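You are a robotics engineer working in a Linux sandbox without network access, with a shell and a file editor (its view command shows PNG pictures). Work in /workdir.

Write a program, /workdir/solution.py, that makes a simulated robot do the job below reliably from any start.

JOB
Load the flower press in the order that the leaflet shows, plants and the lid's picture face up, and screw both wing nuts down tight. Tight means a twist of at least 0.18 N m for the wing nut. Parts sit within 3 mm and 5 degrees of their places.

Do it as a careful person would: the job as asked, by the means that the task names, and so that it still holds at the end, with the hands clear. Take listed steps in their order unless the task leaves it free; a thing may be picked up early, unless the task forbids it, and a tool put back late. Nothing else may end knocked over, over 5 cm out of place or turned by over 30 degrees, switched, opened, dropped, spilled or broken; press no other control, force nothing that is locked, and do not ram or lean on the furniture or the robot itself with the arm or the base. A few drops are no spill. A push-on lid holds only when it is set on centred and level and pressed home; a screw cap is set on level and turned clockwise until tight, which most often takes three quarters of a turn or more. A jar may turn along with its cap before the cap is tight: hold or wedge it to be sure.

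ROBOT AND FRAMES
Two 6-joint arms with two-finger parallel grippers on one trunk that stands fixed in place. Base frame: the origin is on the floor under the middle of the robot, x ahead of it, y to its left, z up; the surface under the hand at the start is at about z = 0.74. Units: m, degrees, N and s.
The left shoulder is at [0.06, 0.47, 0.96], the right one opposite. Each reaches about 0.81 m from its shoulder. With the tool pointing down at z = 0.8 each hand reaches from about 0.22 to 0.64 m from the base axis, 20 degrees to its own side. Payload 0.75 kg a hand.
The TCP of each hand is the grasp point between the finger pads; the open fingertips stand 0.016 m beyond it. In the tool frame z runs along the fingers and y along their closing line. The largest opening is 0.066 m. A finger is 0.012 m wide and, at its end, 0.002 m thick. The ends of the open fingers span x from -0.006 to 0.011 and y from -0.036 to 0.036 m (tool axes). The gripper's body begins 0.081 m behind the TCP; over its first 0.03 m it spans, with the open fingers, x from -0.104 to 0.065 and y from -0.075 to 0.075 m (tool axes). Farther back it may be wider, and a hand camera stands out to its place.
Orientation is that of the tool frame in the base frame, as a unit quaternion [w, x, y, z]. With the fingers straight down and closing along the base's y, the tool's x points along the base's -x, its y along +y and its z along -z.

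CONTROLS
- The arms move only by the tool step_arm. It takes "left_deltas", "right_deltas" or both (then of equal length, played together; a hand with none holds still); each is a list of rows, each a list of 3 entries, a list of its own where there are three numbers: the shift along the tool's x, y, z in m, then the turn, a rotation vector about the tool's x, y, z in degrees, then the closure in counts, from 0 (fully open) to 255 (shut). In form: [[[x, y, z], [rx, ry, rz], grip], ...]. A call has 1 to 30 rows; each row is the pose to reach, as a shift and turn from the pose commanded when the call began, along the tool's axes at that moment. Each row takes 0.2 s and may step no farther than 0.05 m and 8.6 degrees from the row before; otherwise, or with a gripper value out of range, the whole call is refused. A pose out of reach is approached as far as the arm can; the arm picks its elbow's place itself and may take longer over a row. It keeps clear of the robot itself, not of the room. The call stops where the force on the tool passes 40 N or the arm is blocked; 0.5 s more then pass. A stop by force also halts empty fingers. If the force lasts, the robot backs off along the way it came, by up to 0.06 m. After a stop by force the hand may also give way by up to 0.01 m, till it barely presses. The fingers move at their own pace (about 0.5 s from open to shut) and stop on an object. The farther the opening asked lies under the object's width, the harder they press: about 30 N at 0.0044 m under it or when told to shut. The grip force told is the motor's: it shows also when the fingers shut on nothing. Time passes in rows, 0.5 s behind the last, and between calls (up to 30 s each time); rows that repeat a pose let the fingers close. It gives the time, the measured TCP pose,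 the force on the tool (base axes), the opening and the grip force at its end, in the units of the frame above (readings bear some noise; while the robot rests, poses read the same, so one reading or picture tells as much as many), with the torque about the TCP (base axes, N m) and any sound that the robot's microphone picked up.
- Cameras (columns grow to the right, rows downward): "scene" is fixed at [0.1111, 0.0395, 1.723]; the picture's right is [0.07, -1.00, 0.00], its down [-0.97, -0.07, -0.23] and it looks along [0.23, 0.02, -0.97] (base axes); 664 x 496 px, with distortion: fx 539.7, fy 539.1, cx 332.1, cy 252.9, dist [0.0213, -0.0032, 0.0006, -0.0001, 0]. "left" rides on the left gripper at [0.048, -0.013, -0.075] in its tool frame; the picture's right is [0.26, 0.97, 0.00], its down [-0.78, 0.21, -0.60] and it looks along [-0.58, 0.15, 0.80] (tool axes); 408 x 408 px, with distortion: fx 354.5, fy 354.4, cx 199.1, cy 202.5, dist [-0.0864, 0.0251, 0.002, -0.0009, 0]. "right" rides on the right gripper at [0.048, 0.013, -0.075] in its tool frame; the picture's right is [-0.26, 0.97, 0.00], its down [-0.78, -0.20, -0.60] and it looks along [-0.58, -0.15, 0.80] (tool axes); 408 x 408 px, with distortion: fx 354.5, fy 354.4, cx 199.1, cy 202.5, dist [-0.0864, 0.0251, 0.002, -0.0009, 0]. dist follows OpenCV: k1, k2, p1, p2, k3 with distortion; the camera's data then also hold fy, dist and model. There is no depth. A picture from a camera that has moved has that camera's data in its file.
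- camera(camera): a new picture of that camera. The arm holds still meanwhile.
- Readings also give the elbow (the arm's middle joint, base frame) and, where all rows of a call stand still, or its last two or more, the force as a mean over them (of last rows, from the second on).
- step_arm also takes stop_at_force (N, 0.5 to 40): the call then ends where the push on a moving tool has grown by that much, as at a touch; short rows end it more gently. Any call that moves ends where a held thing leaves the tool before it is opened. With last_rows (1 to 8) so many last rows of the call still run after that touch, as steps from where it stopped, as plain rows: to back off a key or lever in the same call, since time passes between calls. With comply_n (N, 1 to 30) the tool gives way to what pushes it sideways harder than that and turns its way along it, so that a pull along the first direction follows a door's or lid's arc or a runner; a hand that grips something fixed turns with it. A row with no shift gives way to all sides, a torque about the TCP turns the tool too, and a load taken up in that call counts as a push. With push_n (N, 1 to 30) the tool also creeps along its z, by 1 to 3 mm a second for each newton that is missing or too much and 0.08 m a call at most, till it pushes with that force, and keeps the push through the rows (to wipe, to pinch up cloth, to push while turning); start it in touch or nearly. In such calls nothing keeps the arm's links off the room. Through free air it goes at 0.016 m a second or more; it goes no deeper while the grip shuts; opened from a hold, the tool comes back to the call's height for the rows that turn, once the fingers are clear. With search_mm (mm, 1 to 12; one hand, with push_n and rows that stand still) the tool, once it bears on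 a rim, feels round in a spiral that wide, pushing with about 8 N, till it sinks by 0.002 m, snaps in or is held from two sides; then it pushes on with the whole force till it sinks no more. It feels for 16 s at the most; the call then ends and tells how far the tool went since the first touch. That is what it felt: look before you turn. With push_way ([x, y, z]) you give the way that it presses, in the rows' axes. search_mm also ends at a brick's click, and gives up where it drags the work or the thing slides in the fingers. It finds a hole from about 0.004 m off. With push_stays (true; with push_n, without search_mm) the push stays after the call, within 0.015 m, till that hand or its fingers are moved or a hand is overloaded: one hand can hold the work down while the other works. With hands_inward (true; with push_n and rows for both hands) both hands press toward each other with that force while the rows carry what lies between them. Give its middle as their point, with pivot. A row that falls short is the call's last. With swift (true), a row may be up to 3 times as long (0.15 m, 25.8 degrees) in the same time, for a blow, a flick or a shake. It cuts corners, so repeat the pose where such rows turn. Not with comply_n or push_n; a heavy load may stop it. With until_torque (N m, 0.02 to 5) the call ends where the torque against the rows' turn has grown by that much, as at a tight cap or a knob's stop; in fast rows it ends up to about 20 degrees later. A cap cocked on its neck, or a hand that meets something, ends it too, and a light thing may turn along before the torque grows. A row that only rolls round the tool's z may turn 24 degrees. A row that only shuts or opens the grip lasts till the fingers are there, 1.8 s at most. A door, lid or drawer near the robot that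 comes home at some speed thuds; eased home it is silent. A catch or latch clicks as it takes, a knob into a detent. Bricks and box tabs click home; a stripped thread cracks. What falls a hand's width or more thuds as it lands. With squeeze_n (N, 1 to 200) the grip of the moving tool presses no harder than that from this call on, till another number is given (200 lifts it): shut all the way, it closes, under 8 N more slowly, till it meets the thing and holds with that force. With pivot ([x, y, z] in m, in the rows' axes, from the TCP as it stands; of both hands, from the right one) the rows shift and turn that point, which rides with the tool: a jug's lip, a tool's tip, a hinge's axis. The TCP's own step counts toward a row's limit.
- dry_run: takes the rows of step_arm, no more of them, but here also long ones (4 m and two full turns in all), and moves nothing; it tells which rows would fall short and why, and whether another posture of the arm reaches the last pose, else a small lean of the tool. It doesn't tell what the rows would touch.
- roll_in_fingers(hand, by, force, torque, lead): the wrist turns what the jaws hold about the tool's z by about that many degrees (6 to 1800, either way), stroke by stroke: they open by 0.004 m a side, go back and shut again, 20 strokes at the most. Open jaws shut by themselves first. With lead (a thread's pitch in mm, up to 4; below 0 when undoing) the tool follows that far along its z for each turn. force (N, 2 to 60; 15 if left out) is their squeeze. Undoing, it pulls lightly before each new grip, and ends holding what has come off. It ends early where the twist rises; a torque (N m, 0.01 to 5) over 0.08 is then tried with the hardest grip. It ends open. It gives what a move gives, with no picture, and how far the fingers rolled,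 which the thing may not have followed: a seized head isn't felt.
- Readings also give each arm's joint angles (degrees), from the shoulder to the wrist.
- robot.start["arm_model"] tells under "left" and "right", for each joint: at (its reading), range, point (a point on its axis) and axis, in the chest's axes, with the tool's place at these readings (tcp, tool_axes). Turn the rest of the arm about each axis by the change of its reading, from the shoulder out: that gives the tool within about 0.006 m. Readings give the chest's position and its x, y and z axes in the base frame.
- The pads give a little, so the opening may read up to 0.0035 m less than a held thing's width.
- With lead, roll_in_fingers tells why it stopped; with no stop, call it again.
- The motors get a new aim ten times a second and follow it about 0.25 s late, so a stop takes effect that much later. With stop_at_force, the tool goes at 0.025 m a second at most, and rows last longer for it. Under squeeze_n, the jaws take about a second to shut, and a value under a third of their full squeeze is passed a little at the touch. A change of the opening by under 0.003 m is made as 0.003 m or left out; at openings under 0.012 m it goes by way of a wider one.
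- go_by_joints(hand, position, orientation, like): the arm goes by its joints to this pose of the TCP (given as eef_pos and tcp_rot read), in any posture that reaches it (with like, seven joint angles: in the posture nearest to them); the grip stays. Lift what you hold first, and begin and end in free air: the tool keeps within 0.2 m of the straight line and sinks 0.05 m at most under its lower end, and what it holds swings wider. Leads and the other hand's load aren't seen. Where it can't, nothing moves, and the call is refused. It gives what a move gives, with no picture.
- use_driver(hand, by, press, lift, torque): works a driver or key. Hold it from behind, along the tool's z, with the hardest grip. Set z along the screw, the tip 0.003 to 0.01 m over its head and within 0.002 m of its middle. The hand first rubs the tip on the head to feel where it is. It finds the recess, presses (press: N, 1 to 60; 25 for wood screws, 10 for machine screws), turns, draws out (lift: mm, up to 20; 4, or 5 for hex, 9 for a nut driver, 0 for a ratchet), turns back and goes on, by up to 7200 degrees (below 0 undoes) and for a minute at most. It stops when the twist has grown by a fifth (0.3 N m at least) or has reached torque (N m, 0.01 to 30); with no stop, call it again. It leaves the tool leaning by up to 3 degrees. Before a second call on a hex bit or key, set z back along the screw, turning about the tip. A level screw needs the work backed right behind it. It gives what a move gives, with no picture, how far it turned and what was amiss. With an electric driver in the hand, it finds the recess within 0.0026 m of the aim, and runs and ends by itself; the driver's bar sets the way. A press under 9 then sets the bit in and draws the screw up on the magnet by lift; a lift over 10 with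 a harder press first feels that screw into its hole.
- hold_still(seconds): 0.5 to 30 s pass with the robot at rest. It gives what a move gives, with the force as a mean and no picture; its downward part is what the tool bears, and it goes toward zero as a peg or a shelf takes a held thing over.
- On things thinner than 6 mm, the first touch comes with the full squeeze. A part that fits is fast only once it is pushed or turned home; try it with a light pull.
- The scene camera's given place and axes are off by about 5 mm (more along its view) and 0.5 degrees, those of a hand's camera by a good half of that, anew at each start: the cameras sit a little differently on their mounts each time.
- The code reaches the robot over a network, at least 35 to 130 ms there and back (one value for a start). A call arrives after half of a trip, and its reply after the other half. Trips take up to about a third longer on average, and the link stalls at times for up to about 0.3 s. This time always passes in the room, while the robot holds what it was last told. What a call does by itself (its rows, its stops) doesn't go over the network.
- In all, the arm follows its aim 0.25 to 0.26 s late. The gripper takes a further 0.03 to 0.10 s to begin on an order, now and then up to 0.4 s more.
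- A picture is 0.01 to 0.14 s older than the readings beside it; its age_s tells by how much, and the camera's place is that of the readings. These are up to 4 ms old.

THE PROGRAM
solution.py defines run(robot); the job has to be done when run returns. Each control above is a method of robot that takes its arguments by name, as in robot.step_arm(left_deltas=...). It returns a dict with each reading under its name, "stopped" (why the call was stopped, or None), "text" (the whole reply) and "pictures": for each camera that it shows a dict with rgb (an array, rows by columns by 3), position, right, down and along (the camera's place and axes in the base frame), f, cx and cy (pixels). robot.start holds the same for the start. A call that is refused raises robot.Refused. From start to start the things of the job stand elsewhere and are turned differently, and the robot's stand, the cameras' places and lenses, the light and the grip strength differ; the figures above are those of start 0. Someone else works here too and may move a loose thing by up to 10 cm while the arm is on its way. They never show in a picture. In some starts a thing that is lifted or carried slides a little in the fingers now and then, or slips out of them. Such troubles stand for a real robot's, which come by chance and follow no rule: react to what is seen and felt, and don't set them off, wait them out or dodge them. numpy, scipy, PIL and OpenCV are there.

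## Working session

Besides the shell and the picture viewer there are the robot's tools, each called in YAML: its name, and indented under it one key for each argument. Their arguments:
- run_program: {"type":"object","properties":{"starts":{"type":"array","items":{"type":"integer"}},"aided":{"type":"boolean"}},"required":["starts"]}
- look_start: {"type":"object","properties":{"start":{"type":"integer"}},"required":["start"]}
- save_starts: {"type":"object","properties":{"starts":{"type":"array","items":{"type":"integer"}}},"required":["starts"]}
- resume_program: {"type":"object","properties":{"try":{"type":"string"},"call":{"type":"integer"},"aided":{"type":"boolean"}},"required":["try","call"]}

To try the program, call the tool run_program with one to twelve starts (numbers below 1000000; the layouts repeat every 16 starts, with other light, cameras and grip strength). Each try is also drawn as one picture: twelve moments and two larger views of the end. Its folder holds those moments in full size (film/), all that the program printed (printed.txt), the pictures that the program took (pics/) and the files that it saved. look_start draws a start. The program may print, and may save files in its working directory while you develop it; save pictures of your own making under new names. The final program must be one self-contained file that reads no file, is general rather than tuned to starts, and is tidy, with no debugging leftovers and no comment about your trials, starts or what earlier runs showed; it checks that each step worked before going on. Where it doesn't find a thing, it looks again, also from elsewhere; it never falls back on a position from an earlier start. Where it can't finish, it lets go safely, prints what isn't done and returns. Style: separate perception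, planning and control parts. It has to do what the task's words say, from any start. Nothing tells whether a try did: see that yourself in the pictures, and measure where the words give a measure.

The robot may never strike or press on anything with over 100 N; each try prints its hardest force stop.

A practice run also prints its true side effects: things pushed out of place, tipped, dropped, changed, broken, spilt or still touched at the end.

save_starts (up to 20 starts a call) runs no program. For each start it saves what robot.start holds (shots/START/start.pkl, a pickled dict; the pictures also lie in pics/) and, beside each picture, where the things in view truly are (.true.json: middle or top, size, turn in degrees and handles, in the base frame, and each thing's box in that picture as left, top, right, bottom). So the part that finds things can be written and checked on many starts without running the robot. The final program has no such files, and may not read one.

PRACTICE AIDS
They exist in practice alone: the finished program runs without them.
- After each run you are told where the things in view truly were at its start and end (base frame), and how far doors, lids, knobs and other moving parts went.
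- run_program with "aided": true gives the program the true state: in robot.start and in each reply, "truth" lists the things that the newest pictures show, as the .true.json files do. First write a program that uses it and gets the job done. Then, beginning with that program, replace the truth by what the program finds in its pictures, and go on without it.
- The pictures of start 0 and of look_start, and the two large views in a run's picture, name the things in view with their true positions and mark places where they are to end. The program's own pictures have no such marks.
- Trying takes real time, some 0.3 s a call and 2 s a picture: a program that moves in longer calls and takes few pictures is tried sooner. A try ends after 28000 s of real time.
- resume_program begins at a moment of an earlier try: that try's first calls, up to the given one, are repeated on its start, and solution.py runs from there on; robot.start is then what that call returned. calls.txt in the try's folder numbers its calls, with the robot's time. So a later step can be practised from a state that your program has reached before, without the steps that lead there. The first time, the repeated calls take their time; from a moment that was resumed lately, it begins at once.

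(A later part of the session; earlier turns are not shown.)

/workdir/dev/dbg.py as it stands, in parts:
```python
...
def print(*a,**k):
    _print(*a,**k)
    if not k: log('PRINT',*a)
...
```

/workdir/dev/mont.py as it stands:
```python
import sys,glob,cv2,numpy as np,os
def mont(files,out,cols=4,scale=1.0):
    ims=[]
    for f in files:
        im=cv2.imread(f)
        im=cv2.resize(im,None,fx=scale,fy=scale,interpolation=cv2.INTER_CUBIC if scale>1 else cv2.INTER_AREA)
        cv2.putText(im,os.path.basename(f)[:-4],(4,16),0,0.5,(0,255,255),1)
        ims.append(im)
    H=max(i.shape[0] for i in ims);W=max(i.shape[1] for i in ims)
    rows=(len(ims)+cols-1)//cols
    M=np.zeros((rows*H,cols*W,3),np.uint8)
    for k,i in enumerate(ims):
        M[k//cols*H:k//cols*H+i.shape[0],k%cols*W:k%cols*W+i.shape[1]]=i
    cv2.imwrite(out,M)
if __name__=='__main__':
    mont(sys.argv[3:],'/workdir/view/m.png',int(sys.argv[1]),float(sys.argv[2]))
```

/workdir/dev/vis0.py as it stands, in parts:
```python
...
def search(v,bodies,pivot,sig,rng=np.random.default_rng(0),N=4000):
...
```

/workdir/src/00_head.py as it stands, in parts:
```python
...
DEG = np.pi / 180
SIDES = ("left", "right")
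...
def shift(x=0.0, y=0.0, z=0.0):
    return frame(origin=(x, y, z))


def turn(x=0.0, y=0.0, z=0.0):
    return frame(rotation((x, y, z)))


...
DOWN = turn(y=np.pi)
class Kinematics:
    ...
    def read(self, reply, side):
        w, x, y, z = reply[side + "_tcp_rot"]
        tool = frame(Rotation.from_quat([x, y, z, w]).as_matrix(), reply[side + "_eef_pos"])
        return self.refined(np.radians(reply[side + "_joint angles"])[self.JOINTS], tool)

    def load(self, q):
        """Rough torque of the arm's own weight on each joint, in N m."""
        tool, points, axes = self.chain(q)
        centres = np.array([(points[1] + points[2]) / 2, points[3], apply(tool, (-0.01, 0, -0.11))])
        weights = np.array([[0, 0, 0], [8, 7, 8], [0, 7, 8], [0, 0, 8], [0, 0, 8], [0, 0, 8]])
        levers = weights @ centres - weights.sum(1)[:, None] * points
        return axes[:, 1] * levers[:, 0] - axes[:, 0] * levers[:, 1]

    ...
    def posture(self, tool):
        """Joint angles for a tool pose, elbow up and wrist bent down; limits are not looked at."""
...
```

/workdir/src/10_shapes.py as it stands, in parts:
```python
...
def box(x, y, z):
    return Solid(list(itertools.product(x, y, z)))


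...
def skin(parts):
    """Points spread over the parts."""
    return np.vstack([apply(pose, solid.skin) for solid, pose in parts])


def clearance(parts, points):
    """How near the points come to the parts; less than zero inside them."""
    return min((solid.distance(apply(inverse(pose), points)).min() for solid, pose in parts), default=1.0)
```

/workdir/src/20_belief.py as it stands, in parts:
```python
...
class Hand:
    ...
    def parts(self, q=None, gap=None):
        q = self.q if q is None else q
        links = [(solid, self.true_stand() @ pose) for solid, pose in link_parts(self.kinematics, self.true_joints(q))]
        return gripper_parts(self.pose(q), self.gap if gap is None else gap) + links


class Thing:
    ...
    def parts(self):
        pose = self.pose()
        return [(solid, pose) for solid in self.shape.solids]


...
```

```bash
cd /workdir; python3 dev/b1.py; cat dev/y2.py; python3 - <<'E'
import pickle,re,collections
D=pickle.load(open('/workdir/runs/031_start6/body.pkl','rb'))
import numpy as np
n=0
for s,Q,qo,t in D:
    if 'at its end' in t and n<25:
        m=re.search(r'\(row (\d+): ([^;]*); short by ([^)]*)',t); r=int(m[1])-1
        print(s[0],m[2],m[3][:30],np.degrees(Q[r]).round(),len(Q),r); n+=1
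st=pickle.load(open('/workdir/shots/6/start.pkl','rb'));print(st['arm_model']['left']['range'])
E
```

```text
Counter({'every row is in reach': 307, "the arm would meet the robot's body": 213, 'joint N at its end (N is at the shoulder)': 75, "the arm can't take that pose from this posture": 3, 'the arm is stretched': 2})
213 520
r [133.  88. 105. 102. 152. 135.  88. 176.] other 470 short 8 wrist [ 145. -623. 1070.] tcp [ 153. -461.  954.] [-61. -22. 151.  26. 100. -29.]
l [136.  88.  95.  95. 146. 125.  83. 162.] other 449 short 3 wrist [  41.  330. 1056.] tcp [194. 409. 955.] [ 98. -27. 158. -45.  92.  18.]
r [129.  93. 113. 159. 101. 135.  80. 176.] other 483 short 1 wrist [  89. -606. 1071.] tcp [ 192. -477.  960.] [ -78.  -31.  157.   40.   96. -102.]
l [139.  86. 106. 152. 123. 147.  79. 178.] other 436 short 3 wrist [ 136.  581. 1073.] tcp [171. 422. 957.] [-56. -33. 157.  37.  97. 141.]
r [ 78. 134.  89. 138. 106. 128.  89. 159.] other 392 short 10 wrist [ 161. -338. 1052.] tcp [ 158. -509.  950.] [ 53. -20. 155. -31.  98.  81.]
r [ 77. 133.  75. 129.  86. 107.  89. 139.] other 411 short 16 wrist [ -20. -352. 1030.] tcp [ 157. -397.  949.] [124. -20. 161. -38.  97.  92.]
r [ 92. 118. 122.  91. 168. 140.  72. 183.] other 267 short 9 wrist [  84. -374. 1079.] tcp [ 225. -432.  950.] [ 76. -44. 162. -50.  79. -35.]
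r [ 72. 128.  93. 135. 118. 138.  97. 162.] other 484 short 4 wrist [ 183. -646. 1055.] tcp [ 200. -482.  943.] [-55. -11. 146.  33.  93. 119.]
l [ 70.  83.  91.  84. 141. 106.  85. 135.] other 515 short 7 wrist [ 325.  484. 1027.] tcp [156. 472. 920.] [ -3.   3. 138.   1.  98. -13.]
l [119.  69.  98. 141. 109. 137.  79. 174.] other 254 short 12 wrist [ 111.  350. 1069.] tcp [167. 492. 940.] [ 67. -33. 159. -33.  94.  72.]
l [ 72.  70. 156. 138. 159. 179.  68. 219.] other 434 short 8 wrist [ 125.  411. 1113.] tcp [171. 434. 920.] [  42.  -52.  157.  -15.   70. -100.]
l [ 79.  60. 134. 155. 123. 166.  83. 210.] other 645 short 6 wrist [ 223.  412. 1106.] tcp [167. 460. 920.] [ 20. -28. 147.  -8.  81. 114.]
r [ 56.  66. 135. 121. 145. 162.  74. 204.] other 420 short 4 wrist [ 102. -358. 1099.] tcp [ 162. -379.  910.] [ 69. -41. 156. -20.  66. -57.]
r [ 66.  53. 135. 150. 122. 165.  84. 206.] other 497 short 10 wrist [ 231. -518. 1102.] tcp [ 185. -487.  910.] [ -16.  -26.  147.    5.   75. -120.]
l [ 62.  53.  84.  60. 117. 107.  82. 156.] other 405 short 13 wrist [ 147.  373. 1049.] tcp [228. 462. 890.] [ 48. -28. 161. -44.  60. -87.]
r [ 65.  77.  88. 117.  48.  83.  83. 117.] other 383 short 9 wrist [ 216. -272. 1006.] tcp [ 169. -445.  920.] [ 52.   5. 141. -21.  96. 156.]
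r [ 63.  89.  83.  48. 134.  98.  91. 142.] other 252 short 9 wrist [  42. -316. 1033.] tcp [ 191. -388.  920.] [ 96. -18. 158. -45.  81.  -6.]
r [ 50.  47. 121. 137.  93. 139.  95. 182.] other 543 short 8 wrist [ 235. -604. 1076.] tcp [ 187. -524.  900.] [ -37.  -13.  143.   10.   77. -158.]
l [ 80.  45. 107. 133. 116. 150.  87. 186.] other 455 short 4 wrist [ 238.  444. 1081.] tcp [158. 511. 910.] [  8. -23. 149. -16.  81.  66.]
l [ 42.  55. 117. 137. 100. 144.  91. 189.] other 531 short 6 wrist [ 229.  358. 1084.] tcp [159. 388. 900.] [  34.  -18.  145.    4.   76. -141.]
l [ 60.  41.  96. 116.  60. 105.  97. 149.] other 490 short 13 wrist [ 200.  615. 1041.] tcp [198. 484. 890.] [ -46.  -11.  149.   28.   75. -146.]
l [ 86.  40.  77. 102.  51.  80.  85. 123.] other 317 short 4 wrist [ 286.  374. 1013.] tcp [162. 493. 910.] [ 23.   2. 142. -18.  92. 116.]
r [100.  99. 106.  38. 158.  98.  93. 123.] other 475 short 4 wrist [  71. -338. 1010.] tcp [ 243. -409.  940.] [ 85. -16. 164. -64.  82. -32.]
l [ 85.  35.  55.  71.  80.  93.  83. 139.] other 535 short 4 wrist [ 170.  431. 1032.] tcp [249. 517. 870.] [ 20. -27. 165. -55.  41.  -4.]
l [ 35.  58. 110.  89. 116. 131.  88. 174.] other 485 short 11 wrist [ 227.  532. 1069.] tcp [198. 474. 880.] [-20. -21. 151.  14.  65.  56.]
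r [ 35.  71.  94. 107. 109. 130.  97. 172.] other 665 short 8 wrist [ 270. -385. 1066.] tcp [ 160. -398.  900.] [ 22. -11. 142.   8.  81.  87.]
l [ 48.  64.  82.  27. 121.  85.  94. 128.] other 358 short 10 wrist [ 177.  564. 1016.] tcp [205. 412. 890.] [-39. -14. 160.  46.  71.  36.]
r [ 48.  23.  89.  90.  74. 110.  87. 138.] other 534 short 11 wrist [ 308. -497. 1029.] tcp [ 203. -516.  860.] [ -6.  -0. 141.  -9.  71. 121.]
l [ 56.  92.  41.  23. 106.  45.  85.  90.] other 520 short 13 wrist [153. 527. 961.] tcp [252. 361. 910.] [-31.   2. 170.  88.  76. -17.]
l [ 29.  22.  68.  83.  81. 101.  71. 140.] other 386 short 4 wrist [366. 484. 944.] tcp [194. 426. 860.] [ -3.  23. 130.  14.  91.  28.]
r [32. 91. 22. 64. 66. 56. 82. 87.] other 455 short 11 wrist [ 173. -319.  966.] tcp [ 219. -501.  900.] [ 53.   7. 155. -48.  83.  59.]
r [ 60.  22.  86.  69.  86.  97.  80. 128.] other 594 short 9 wrist [ 333. -428. 1003.] tcp [ 183. -472.  880.] [  9.   8. 136.  -6.  87. -68.]
l [34. 97. 20. 77. 33. 49. 80. 83.] other 447 short 9 wrist [138. 657. 962.] tcp [187. 470. 910.] [ -67.    9.  152.   36.   90. -107.]
l [ 78.  59.  74.  17. 121.  68.  79. 105.] other 422 short 9 wrist [222. 692. 993.] tcp [169. 518. 910.] [-54.  10. 137.  18.  97.  28.]
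r [ 15.  80.  53.  40.  53.  72.  91. 119.] other 557 short 5 wrist [ 241. -413. 1006.] tcp [ 225. -450.  810.] [ 17.  -4. 154. -14.  39. -92.]
l [15. 13. 21. 28. 60. 51. 83. 94.] other 534 short 8 wrist [225. 355. 976.] tcp [189. 374. 780.] [  35.    5.  152.    2.   34. -145.]
r [11. 79. 41. 43. 37. 64. 76. 96.] other 267 short 8 wrist [ 265. -259.  984.] tcp [ 221. -249.  790.] [ 46.  14. 133.  17.  41. -67.]
l [28. 11. 45. 34. 67. 42. 79. 83.] other 481 short 10 wrist [276. 423. 963.] tcp [195. 547. 830.] [  12.   11.  148.  -36.   64. -109.]
r [81. 10. 24. 42. 49. 35. 79. 86.] other 393 short 11 wrist [ 248. -615.  969.] tcp [ 222. -497.  810.] [-38.  11. 145.  27.  57.  19.]
r [ 42.   9.  14.  57.  32.  56.  91. 102.] other 550 short 9 wrist [ 188. -523.  982.] tcp [ 190. -365.  860.] [-23.  -4. 165.  57.  62. -78.]
r [  9.  56.  24.  38.  26.  60.  88. 108.] other 336 short 9 wrist [ 211. -368.  992.] tcp [ 231. -419.  800.] [ 34.  -2. 156. -30.  33.  21.]
l [ 31.   9.  27.  39.  27.  61.  86. 108.] other 460 short 7 wrist [212. 332. 993.] tcp [209. 384. 800.] [ 42.   1. 151. -17.  40.  40.]
r [ 60.   8.  91.  88.  92. 122.  84. 161.] other 486 short 9 wrist [ 203. -478. 1055.] tcp [ 211. -438.  860.] [ -3. -27. 158.  16.  47.  41.]
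l [ 52.   8.  55.  46.  73.  76.  95. 127.] other 360 short 7 wrist [ 233.  441. 1015.] tcp [204. 533. 840.] [   9.   -9.  156.  -33.   52. -103.]
l [ 39.   8.  32.  24.  46.  56.  77. 103.] other 209 short 9 wrist [208. 212. 992.] tcp [209. 267. 800.] [ 60.  13. 132. -11.  49. -81.]
ok percentiles [-44.08 -16.53  -8.36  -2.49   4.06] [ -7.4   -5.67 -11.2  -14.55 -26.46 -33.91  64.45 -44.08]

import re
def rows_to(a,poses): return [[(inverse(a.command)@p)[:3,3].round(6).tolist(),np.degrees(rotation_vector((inverse(a.command)@p)[:3,:3])).round(4).tolist(),0] for p in poses]
def run(robot):
    rig=Rig(robot);rng=np.random.default_rng(1);out=[]
    for s,o,g in (('left','right',1),('right','left',-1)):
      a=rig.arms[s];b=rig.arms[o];k=a.kinematics
      a.sweep([k.posture(shift(.3,.3*g,1.0)@DOWN)])
      for park in (shift(.22,-.47*g,.98)@DOWN,shift(.05,-.22*g,1.0)@turn(z=g*np.pi/2)@DOWN):
        b.sweep([b.kinematics.posture(park)]);n=0
        while n<150:
            az=rng.uniform(-np.pi,np.pi);lean=rng.uniform(10,80)*DEG
            T=shift(rng.uniform(.15,.38),g*rng.uniform(-.15,.55),.76)@turn(z=az)@turn(y=lean)@turn(z=rng.uniform(-np.pi,np.pi))@DOWN
            Q=[a.hand.posture(raised(T,h)) for h in np.linspace(.2,0,21)]
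            if any(q is None for q in Q): continue
            Q=list(between(a.hand.q,Q[0],np.linspace(0,1,9)[1:-1]))+Q;n+=1
            try: t=robot.dry_run(**{s+'_deltas':rows_to(a,[k.forward(q) for q in Q])})['text']
            except robot.Refused as e: t='refused '+str(e)
            out.append((s,Q,b.hand.q,t[:300]))
      a.sweep([k.posture(shift(.22,.47*g,.98)@DOWN)])
    pickle.dump(out,open('body.pkl','wb'))
l joint 6 at its end (1 is at the shoulder) 0.007 m and 51.0 degrees; anot [  51.   32.   67.   27.   74. -138.] 28 7
l joint 6 at its end (1 is at the shoulder) 0.011 m and 91.0 degrees; no c [ 88.  21. 101. -49.  96. -95.] 28 6
l joint 6 at its end (1 is at the shoulder) 0.006 m and 85.0 degrees; no c [  74.   18.  104.  -30.  108. -110.] 28 5
l joint 6 at its end (1 is at the shoulder) 0.004 m and 75.0 degrees; no c [  78.   -9.  125.  -24.   84. -110.] 28 6
l joint 6 at its end (1 is at the shoulder) 0.001 m and 41.0 degrees; anot [  35.    2.  108.    6.   85. -148.] 28 7
l joint 6 at its end (1 is at the shoulder) 0.003 m and 97.0 degrees; no c [ 83.   4. 140. -36. 104. -89.] 28 7
l joint 6 at its end (1 is at the shoulder) 0.014 m and 75.0 degrees; no c [ 92.   1. 137. -86.  65. -43.] 28 6
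l joint 6 at its end (1 is at the shoulder) 0.005 m and 51.0 degrees; anot [  54.   35.   58.   -5.  111. -136.] 28 6
l joint 6 at its end (1 is at the shoulder) 0.004 m and 55.0 degrees; no c [  68.   11.  105.  -34.   88. -132.] 28 6
l joint 6 at its end (1 is at the shoulder) 0.01 m and 58.0 degrees; anoth [  61.   20.   79.   -1.   61. -120.] 28 5
l joint 6 at its end (1 is at the shoulder) 0.015 m and 78.0 degrees; no c [ 80.  31.  67. -32.  77. -99.] 28 6
l joint 6 at its end (1 is at the shoulder) 0.002 m and 51.0 degrees; anot [  40.    2.  127.  -43.   91. -140.] 28 6
l joint 6 at its end (1 is at the shoulder) 0.004 m and 38.0 degrees; anot [  55.   19.   83.  -11.   75. -145.] 28 6
l joint 6 at its end (1 is at the shoulder) 0.004 m and 23.0 degrees; anot [-19.  -3. 114.  10.  79. 163.] 28 7
l joint 6 at its end (1 is at the shoulder) 0.009 m and 66.0 degrees; no c [  63.   17.   83.  -13.   79. -117.] 28 5
l joint 6 at its end (1 is at the shoulder) 0.002 m and 19.0 degrees; no c [  28.  -42.  148.  -26.   67. -161.] 28 7
l joint 6 at its end (1 is at the shoulder) 0.002 m and 39.0 degrees; anot [  42.    1.  126.  -23.  102. -153.] 28 7
l joint 6 at its end (1 is at the shoulder) 0.007 m and 60.0 degrees; anot [  64.   24.   80.  -32.   79. -122.] 28 6
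l joint 6 at its end (1 is at the shoulder) 0.006 m and 61.0 degrees; anot [  61.   31.   67.  -26.   99. -127.] 28 6
l joint 6 at its end (1 is at the shoulder) 0.003 m and 34.0 degrees; anot [  36.   14.   94.   24.   80. -153.] 28 7
l joint 6 at its end (1 is at the shoulder) 0.004 m and 45.0 degrees; anot [  43.   29.   70.   11.   99. -141.] 28 7
l joint 6 at its end (1 is at the shoulder) 0.008 m and 67.0 degrees; no c [-62. -13. 144.  57.  78.  99.] 28 7
l joint 6 at its end (1 is at the shoulder) 0.007 m and 71.0 degrees; no c [ 79. -12. 137. -61.  60. -74.] 28 5
l joint 6 at its end (1 is at the shoulder) 0.004 m and 64.0 degrees; no c [  76.    0.  117.  -36.   76. -116.] 28 7
l joint 6 at its end (1 is at the shoulder) 0.007 m and 85.0 degrees; no c [  80.   21.  100.  -35.  107. -109.] 28 6
[[-175.0, 175.0], [-104.0, 70.0], [0.0, 0.0], [2.0, 178.0], [-175.0, 175.0], [-105.0, 126.0], [-175.0, 175.0]]
```

```bash
cd /workdir; cat > dev/b2.py <<'E'
__name__='x'
exec(open('/workdir/dev/b1.py').read())
def test(B,label):
    G=[]
    for s,q,_,qo,sh in S:
        if q is not None:
            P=sc.hands[s].parts(q)[:6];G.append(min(clearance(B,skin(P)),clearance(P,skin(B))))
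    G=np.array(G)*1000
    ok=[]
    for s,_,Q,qo,_ in S:
        if len(Q)>8:
            P=sc.hands[s].parts(Q[-1])[:6];ok.append(min(clearance(B,skin(P)),clearance(P,skin(B))))
    print(label,'hit gaps top',np.sort(G)[::-1][:14].round(),'ok',np.percentile(ok,[0,5,10,25,50])*1000)
    for s in SIDES:
      g=1 if s=='left' else -1
      for T in [shift(0.22, 0.47 * g, 0.98) @ DOWN,shift(0.22, 0.47 * g, 1.0) @ DOWN, shift(0.05, 0.22 * g, 1.0) @ turn(z=-g * np.pi / 2) @ DOWN]:
        q=sc.hands[s].kinematics.posture(T);P=sc.hands[s].parts(q)[:6];print('  park',round(1000*min(clearance(B,skin(P)),clearance(P,skin(B)))),(q/DEG).round(),end='')
      print()
I=np.eye(4)
for bx,by,bz in ((.2,.11,.955),(.21,.11,.955),(.22,.12,.955),(.2,.1,.95)):
    test([(box((-.3,.18),(-.7,.7),(.6,.835)),I)]+[(box((-.1,bx),(g*.47-by,g*.47+by),(.6,bz)),I) for g in(1,-1)],(bx,by,bz))
E
python3 dev/b2.py
```

```text
Counter({'every row is in reach': 307, "the arm would meet the robot's body": 213, 'joint N at its end (N is at the shoulder)': 75, "the arm can't take that pose from this posture": 3, 'the arm is stretched': 2})
(0.2, 0.11, 0.955) hit gaps top [ 2.  2.  1.  0. -1. -1. -1. -2. -3. -3. -3. -3. -4. -4.] ok [-74.35 -46.32 -35.79  -6.21   6.45]
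  park 11 [ -0. -37. 138.  -0.  79.  -0.]  park 29 [ -0. -38. 134.  -0.  84.  -0.]  park 113 [ 92. -19. 121.  -0.  78.   2.]
  park 10 [  0. -37. 138.  -0.  79.  -0.]  park 29 [  0. -38. 134.  -0.  84.  -0.]  park 113 [ 92. -19. 121.  -0.  78.   2.]
(0.21, 0.11, 0.955) hit gaps top [ 2.  2.  1.  0. -1. -1. -1. -2. -3. -3. -3. -3. -4. -4.] ok [-81.07 -49.81 -41.38  -7.63   4.61]
  park 9 [ -0. -37. 138.  -0.  79.  -0.]  park 29 [ -0. -38. 134.  -0.  84.  -0.]  park 113 [ 92. -19. 121.  -0.  78.   2.]
  park 9 [  0. -37. 138.  -0.  79.  -0.]  park 29 [  0. -38. 134.  -0.  84.  -0.]  park 113 [ 92. -19. 121.  -0.  78.   2.]
(0.22, 0.12, 0.955) hit gaps top [ 2.  2.  1.  0. -1. -1. -1. -2. -3. -3. -3. -3. -4. -4.] ok [-91.07 -57.19 -45.78 -10.74   2.87]
  park 9 [ -0. -37. 138.  -0.  79.  -0.]  park 29 [ -0. -38. 134.  -0.  84.  -0.]  park 107 [ 92. -19. 121.  -0.  78.   2.]
  park 9 [  0. -37. 138.  -0.  79.  -0.]  park 29 [  0. -38. 134.  -0.  84.  -0.]  park 107 [ 92. -19. 121.  -0.  78.   2.]
(0.2, 0.1, 0.95) hit gaps top [ 2.  2.  1.  1.  0. -1. -1. -1. -2. -3. -3. -3. -3. -4.] ok [-74.35 -42.02 -32.98  -5.79   6.86]
  park 14 [ -0. -37. 138.  -0.  79.  -0.]  park 34 [ -0. -38. 134.  -0.  84.  -0.]  park 118 [ 92. -19. 121.  -0.  78.   2.]
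  park 14 [  0. -37. 138.  -0.  79.  -0.]  park 34 [  0. -38. 134.  -0.  84.  -0.]  park 118 [ 92. -19. 121.  -0.  78.   2.]
```

```bash
cd /workdir; cat dev/q4.py; grep -v " pic " runs/029_start6/log.txt | cut -c1-170 | head -150
```

```text
exec(open('/workdir/dev/env.py').read())
rows=[]
for s in STARTS:
    st,L=data(s);sc=Scene(st)
    for l in L:
        if l['tag'] not in('scene','over','observe'): continue
        for h in SIDES: sc.hands[h].moved_to(l['q'][h],l['gap'][h])
        v=View(l['pic'],sc.cameras[l['cam']])
        if l['cam']=='scene': assert sc.find_kit(v);sc.find_resting_plates(sc.sight(v));print(s,[p.kind for p in sc.pieces])
        f=sc.register(v)
        if not f or l['cam']=='scene': continue
        cam=v.camera.pose()
        for e in f.edges:
            if e.thing.kind not in('base','card','lid','pansy','fern','rest','board'): continue
            P=e.thing.pose();m=e.misses(cam,P);d=np.linalg.norm(apply(P,e.points)-cam[:3,3],axis=1);eye=apply(inverse(P),cam[:3,3])
            for n in range(4):
                k=(e.edge==n)&e.found
                if k.sum()>5:
                    face=(eye-e.points[k].mean(0))@ring(1,4)[n];rows.append((e.thing.kind,n%2,face>0,np.median(m[k]),np.median(d[k])))
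for kind in ('base','card','lid','pansy','fern','rest','board'):
    for long in (0,1):
        for face in (False,True):
            m=np.array([r[3] for r in rows if r[:3]==(kind,long,face)])
            if len(m): print(kind,'long' if long else 'end','facing' if face else 'away',len(m),'median %.2f sd %.2f'%(np.median(m),m.std()))
   0    0  SURVEY
  22   54    FIND_PRESS 
  22   54    -> True
  22   54  => base@[505 204 758] t0 card@[589 318 759] t0 card@[330 319 759] t0 card@[418 319 759] t0 pansy@[330  89 757] t0 fern@[417  89 757] t0 lid@[589  89 767] t0 nu
  22   54    vs card[-1 -1  0] y1 t0/0 card[ 0 -1  0] y-0 t0/0 card[ 0 -1  0] y-1 t0/0 pansy[ 0 -1  0] y-0 t0/0 fern[ 0 -1  0] y-0 t0/0 lid[-1 -1  0] y-0 t0/0 nut[ 0 -1  
  22   54  LOAD grip(left w56 lean0 x0 c0.9)->[505 204 762] t0 lean0 card@[418 319 759] t0
  22   54    TAKE card@[418 319 759] t0 grip(left w56 lean0 x0 c0.9)->[505 204 762] t0 lean0
  26   74        vs card[ 0 -1  0] y-1 t0/0
  28   76        vs card[ 0 -1  0] y-1 t0/0
  36   85        vs card[0 0 0] y-0 t0/0
  36   85    HOLD_OVER_BOLTS card@[416 319 805] t0 grip(left w56 lean0 x0 c0.9)->[505 204 762] t0 lean0 [ 0.  0. 38.] 
  41  100        vs base[ 1 -1  0] y-0 t0/0 card[ 0 -1  0] y-0 t0/0
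  49  113        vs card[ 0 -1  0] y0 t0/0
  49  113      miss [-0.1 -0.4  2.8 -0.1 -0.1  2.7]
  49  113    miss [-0.1 -0.4  2.8 -0.1 -0.1  2.7]
  52  115      vs card[ 0 -1  0] y0 t1/1 base[ 1 -1  0] y-0 t0/0
  52  115    miss [ 0.2 -0.4 -4.2  0.2  0.  -1.6]
  57  122      vs card[ 3  0 -2] y0 t0/0 base[ 1 -1  0] y-0 t0/0
  57  122    SEAT card@[506 205 760] t0
  57  122    -> False
  57  122    !! the card does not lie flat on the stack
  57  122  PRINT Trying again, as the card does not lie flat on the stack
  57  122  RECOVER
  63  131  SURVEY
  84  186    FIND_PRESS 
  84  186    -> True
  84  186  => base@[504 204 758] t0 card@[329 319 759] t0 card@[589 319 759] t0 card@[551 253 760] t0 pansy@[329  90 757] t0 fern@[417  89 757] t0 lid@[589  89 767] t0 nu
  84  186    vs card[0 0 0] y-0 t0/0 card[0 0 0] y0 t0/0 card[48 48 -2] y-55 t0/0 pansy[0 0 0] y-0 t0/0 fern[0 0 0] y-0 t0/0 lid[0 0 0] y-0 t0/0 nut[ 1  0 -1] y-1 t115/11
  84  186  SEAT card@[551 253 760] t0
  84  186  -> False
  84  186  LOAD grip(left w56 lean8 x-30 c1.6)->[504 204 762] t0 lean8 card@[551 253 760] t0
  84  186    TAKE card@[551 253 760] t0 grip(left w56 lean8 x-30 c1.6)->[504 204 762] t0 lean8
  89  205      _SEARCH card@[551 253 760] t0 [551.1 252.6 759.8] 
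  89  205      -> False
  89  205        vs card[48 48 -2] y-55 t0/0
  89  205      !! the card is not where it was
  89  205    !! the card is not where it was
  89  205  PRINT Trying again, as the card is not where it was
  89  205  RECOVER
  95  215  SURVEY
 116  270    FIND_PRESS 
 116  270    -> True
 116  270  => base@[504 204 758] t0 card@[329 320 759] t0 card@[589 319 759] t0 card@[507 195 755] t1 pansy@[329  90 757] t0 fern@[417  89 757] t0 lid@[589  89 767] t0 nu
 116  270    vs card[0 1 0] y-0 t0/0 card[0 0 0] y0 t0/0 card[ 4 -9 -7] y-1 t1/0 pansy[0 0 0] y-0 t0/0 fern[0 0 0] y-0 t0/0 lid[0 0 0] y-0 t0/0 nut[1 0 0] y-0 t113/118 nu
 116  270  LOAD grip(left w56 lean0 x0 c0.9)->[504 204 762] t0 lean0 card@[329 320 759] t0
 116  270    TAKE card@[329 320 759] t0 grip(left w56 lean0 x0 c0.9)->[504 204 762] t0 lean0
 120  290        vs card[0 1 0] y-0 t0/0
 122  292        vs card[0 1 0] y-0 t0/0
 130  301        vs card[0 0 0] y0 t0/0
 130  301    HOLD_OVER_BOLTS card@[329 320 805] t0 grip(left w56 lean0 x0 c0.9)->[504 204 762] t0 lean0 [ 0.  0. 38.] 
 135  315        vs base[ 2 -1  0] y-0 t0/0 card[0 0 0] y-0 t0/0
 144  332        vs card[0 0 0] y-0 t0/0
 144  332      miss [-0.1 -0.3  3.  -0.1 -0.3  3.7]
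 144  332    miss [-0.1 -0.3  3.  -0.1 -0.3  3.7]
 147  335      vs card[-1  0  0] y-0 t1/1 base[1 0 0] y-0 t0/0
 147  335    miss [ 0.3  0.  -0.1  0.3 -0.2 -1.3]
 148  337    HOLD_OVER_BOLTS card@[502 205 795] t1 grip(left w56 lean0 x0 c0.9)->[504 204 762] t0 lean0 [ 0.  0. 38.] 
 150  337        vs base[1 0 0] y-0 t0/0 card[0 0 0] y-0 t1/1
 160  355        vs card[0 0 0] y-0 t0/0
 160  355      miss [-0.1  0.   3.1 -0.1 -0.3  2.9]
 160  355    miss [-0.1  0.   3.1 -0.1 -0.3  2.9]
 163  357      vs card[ 0 -1  0] y-0 t2/2 base[1 0 0] y-0 t0/0
 163  357    miss [ 0.4  0.3 -0.1  0.3 -0.  -5.7]
 164  359    HOLD_OVER_BOLTS card@[501 205 793] t3 grip(left w56 lean0 x0 c0.9)->[504 204 762] t0 lean0 [ 0.  0. 38.] 
 166  359        vs base[1 0 0] y-0 t0/0 card[-1  0  0] y-0 t3/3
 173  371        vs card[0 0 0] y-0 t0/0
 173  371      miss [-0.6 -0.3  2.2 -0.6 -0.   2.6]
 177  377        vs card[0 0 1] y-0 t0/0
 177  377      miss [ 0.1 -0.3  3.4  0.1  0.   3.7]
 177  377    miss [ 0.1 -0.3  3.4  0.1  0.   3.7]
 180  379      vs card[ 0 -1  0] y-0 t1/0 base[1 0 0] y-0 t0/0
 180  379    miss [ 0.3 -0.1 -0.3  0.3  0.3  0.1]
 181  382    HOLD_OVER_BOLTS card@[500 205 793] t1 grip(left w56 lean0 x0 c0.9)->[504 204 762] t0 lean0 [ 0.  0. 38.] 
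 183  382        vs base[2 0 0] y-0 t0/0 card[0 0 0] y-0 t2/2
 197  408        vs card[0 0 1] y-0 t0/1
 197  408      miss [ 0.2 -0.2  1.9  0.2 -0.1  3.1]
 197  408    miss [ 0.2 -0.2  1.9  0.2 -0.1  3.1]
 200  410      vs card[0 0 0] y-0 t0/0 base[2 0 0] y-1 t0/0
 200  410    miss [0.9 0.1 0.2 0.9 0.8 0.5]
 201  412    !! the card does not go onto the bolts
 201  412  PRINT Trying again, as the card does not go onto the bolts
 201  412  RECOVER
 210  432  SURVEY
 230  485    FIND_PRESS 
 230  485    -> True
 230  485  => base@[501 205 758] t0 card@[329 320 759] t0 card@[589 319 759] t0 card@[556 256 763] t6 pansy@[329  90 757] t0 fern@[417  89 757] t0 lid@[589  89 767] t0 nu
 230  485    vs card[0 0 0] y-1 t0/0 card[0 0 0] y0 t0/0 card[-33 -64   4] y-89 t6/0 pansy[0 0 0] y-0 t0/0 fern[0 0 0] y-0 t0/0 lid[0 0 0] y-0 t0/0 nut[1 0 0] y-1 t116/11
 230  485  SEAT card@[556 256 763] t6
 230  485  -> False
 230  485  PUT_ASIDE card@[556 256 763] t6
 230  485  PUT_ASIDE card@[589 319 759] t0
 230  485  PUT_ASIDE card@[556 256 763] t6
 230  485  PUT_ASIDE card@[556 256 763] t6
 230  485  PRINT Trying again, as the card is out of reach
 230  485  RECOVER
 236  503  SURVEY
 256  552    FIND_PRESS 
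 256  552    -> True
 256  552  => base@[501 205 758] t0 card@[328 320 759] t0 card@[589 319 759] t0 card@[556 254 762] t9 pansy@[329  90 757] t0 fern@[417  89 757] t0 lid@[589  89 767] t0 nu
 256  552    vs card[0 0 0] y-1 t0/0 card[0 0 0] y0 t0/0 card[-33 -64   3] y-85 t9/0 pansy[0 0 0] y-0 t0/0 fern[0 0 0] y-0 t0/0 lid[0 0 0] y-0 t0/0 nut[1 0 0] y2 t119/118
 256  552  SEAT card@[556 254 762] t9
 256  552  -> False
 256  552  PUT_ASIDE card@[556 254 762] t9
 256  552  PUT_ASIDE card@[589 319 759] t0
 256  552  PUT_ASIDE card@[556 254 762] t9
 256  552  PUT_ASIDE card@[556 254 762] t9
 256  552  PRINT Trying again, as the card is out of reach
 256  552  RECOVER
 262  570  SURVEY
 282  618    FIND_PRESS 
 282  618    -> True
 282  618  => base@[501 205 758] t0 card@[328 320 759] t0 card@[589 319 759] t0 card@[501 205 761] t1 pansy@[329  90 757] t0 fern@[417  89 757] t0 lid@[589  89 767] t0 nu
 282  618    vs card[0 0 0] y-1 t0/0 card[0 0 0] y0 t0/0 card[ 1  0 -1] y0 t1/0 pansy[0 0 0] y-0 t0/0 fern[0 0 0] y-0 t0/0 lid[0 0 0] y-0 t0/0 nut[ 0  1 -1] y3 t96/96 nut
 282  618  SEAT card@[501 205 761] t1
 282  618  -> True
 282  618  LOAD grip(left w56 lean0 x0 c0.9)->[501 205 764] t0 lean0 pansy@[329  90 757] t0
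 282  618    TAKE pansy@[329  90 757] t0 grip(left w56 lean0 x0 c0.9)->[501 205 764] t0 lean0
 287  637        vs pansy[0 0 0] y-0 t0/0
 289  639        vs pansy[0 0 0] y-0 t0/0
 296  647        vs pansy[0 0 0] y0 t0/0
 296  647    HOLD_OVER_BOLTS pansy@[328  89 802] t0 grip(left w56 lean0 x0 c0.9)->[501 205 764] t0 lean0 [ 0.  0. 36.] 
 301  662        vs base[-1  0  0] y-0 t0/0 pansy[0 0 0] y0 t0/1
 318  693        vs pansy[0 0 0] y-0 t0/0
 318  693      miss [-0.1 -0.3  3.  -0.1 -0.4  3.3]
 318  693    miss [-0.1 -0.3  3.  -0.1 -0.4  3.3]
 321  695      vs pansy[0 0 0] y-0 t0/0 base[0 0 0] y-0 t0/0
 321  695    miss [ 0.3 -0.3 -3.3  0.3 -0.4 -2.4]
 326  702      vs pansy[0 0 0] y-0 t0/0 base[0 0 0] y-0 t0/0
 326  702    SEAT pansy@[501 205 764] t0
 326  702    -> True
 326  702  LOAD grip(left w56 lean0 x0 c0.9)->[501 205 768] t0 lean0 card@[328 320 759] t0
 326  702    TAKE card@[328 320 759] t0 grip(left w56 lean0 x0 c0.9)->[501 205 768] t0 lean0
 332  721        vs card[0 0 0] y-1 t0/0
 334  723        vs card[0 0 0] y-1 t0/0
 341  730        vs card[0 0 0] y-0 t1/0
 341  730    HOLD_OVER_BOLTS card@[328 320 806] t1 grip(left w56 lean0 x0 c0.9)->[501 205 768] t0 lean0 [-0.  0. 38.] 
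 346  745        vs base[0 0 0] y-0 t0/0 card[0 0 0] y0 t0/0
 356  761        vs card[0 0 0] y-0 t0/0
 356  761      miss [-0.2 -0.5  4.1 -0.2  0.1  4.1]
 356  761    miss [-0.2 -0.5  4.1 -0.2  0.1  4.1]
 359  764      vs card[0 0 0] y-0 t0/0 base[0 0 0] y-0 t0/0
 359  764    miss [-0.3 -0.1 -3.9 -0.3  0.3 -3.8]
 364  770      vs card[0 1 0] y-0 t0/0 base[0 0 0] y-0 t0/0
 364  770    SEAT card@[501 206 768] t0
 364  770    -> True
 364  770  LOAD grip(left w56 lean0 x0 c0.9)->[501 205 770] t0 lean0 fern@[417  89 757] t0
 364  770    TAKE fern@[417  89 757] t0 grip(left w56 lean0 x0 c0.9)->[501 205 770] t0 lean0
 370  787        vs fern[0 0 0] y-0 t0/0
 372  789        vs fern[0 0 0] y-0 t0/0
 379  797        vs fern[0 0 0] y-0 t0/0
```

```bash
cd /workdir; ls runs/029_start6 | head -80 | tr '\n' ' '; python3 dev/mont.py 3 1 runs/029_start6/v0040*.jpg runs/029_start6/v0041*.jpg runs/029_start6/v0048*.jpg runs/029_start6/v0049*.jpg runs/029_start6/v0056*.jpg runs/029_start6/v0057*.jpg
```

```text
calls.txt film film.png log.txt moves.txt pics printed.txt s0022.pkl s0084.pkl s0116.pkl s0230.pkl s0256.pkl s0282.pkl s0326.pkl s0364.pkl s0419.pkl s0463.pkl s0500.pkl s0507.pkl s0514.pkl s0542.pkl s0577.pkl s0584.pkl s0591.pkl s0639.pkl s0649.pkl s0657.pkl s0698.pkl s0740.pkl s0747.pkl s0779.pkl s0786.pkl solution.py v0005_scene.jpg v0007_left.jpg v0009_left.jpg v0011_left.jpg v0016_right.jpg v0018_right.jpg v0020_right.jpg v0025_left.jpg v0026_scene.jpg v0028_left.jpg v0032_left.jpg v0034_left.jpg v0036_left.jpg v0040_right.jpg v0041_left.jpg v0048_right.jpg v0049_left.jpg v0051_right.jpg v0052_left.jpg v0056_right.jpg v0057_left.jpg v0068_scene.jpg v0070_left.jpg v0072_left.jpg v0074_left.jpg v0078_right.jpg v0080_right.jpg v0082_right.jpg v0088_left.jpg v0089_scene.jpg v0099_scene.jpg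 v0101_left.jpg v0103_left.jpg v0105_left.jpg v0110_right.jpg v0112_right.jpg v0114_right.jpg v0119_left.jpg v0120_scene.jpg v0122_left.jpg v0126_left.jpg v0128_left.jpg v0130_left.jpg v0134_right.jpg v0135_left.jpg v0143_right.jpg v0144_left.jpg 
```

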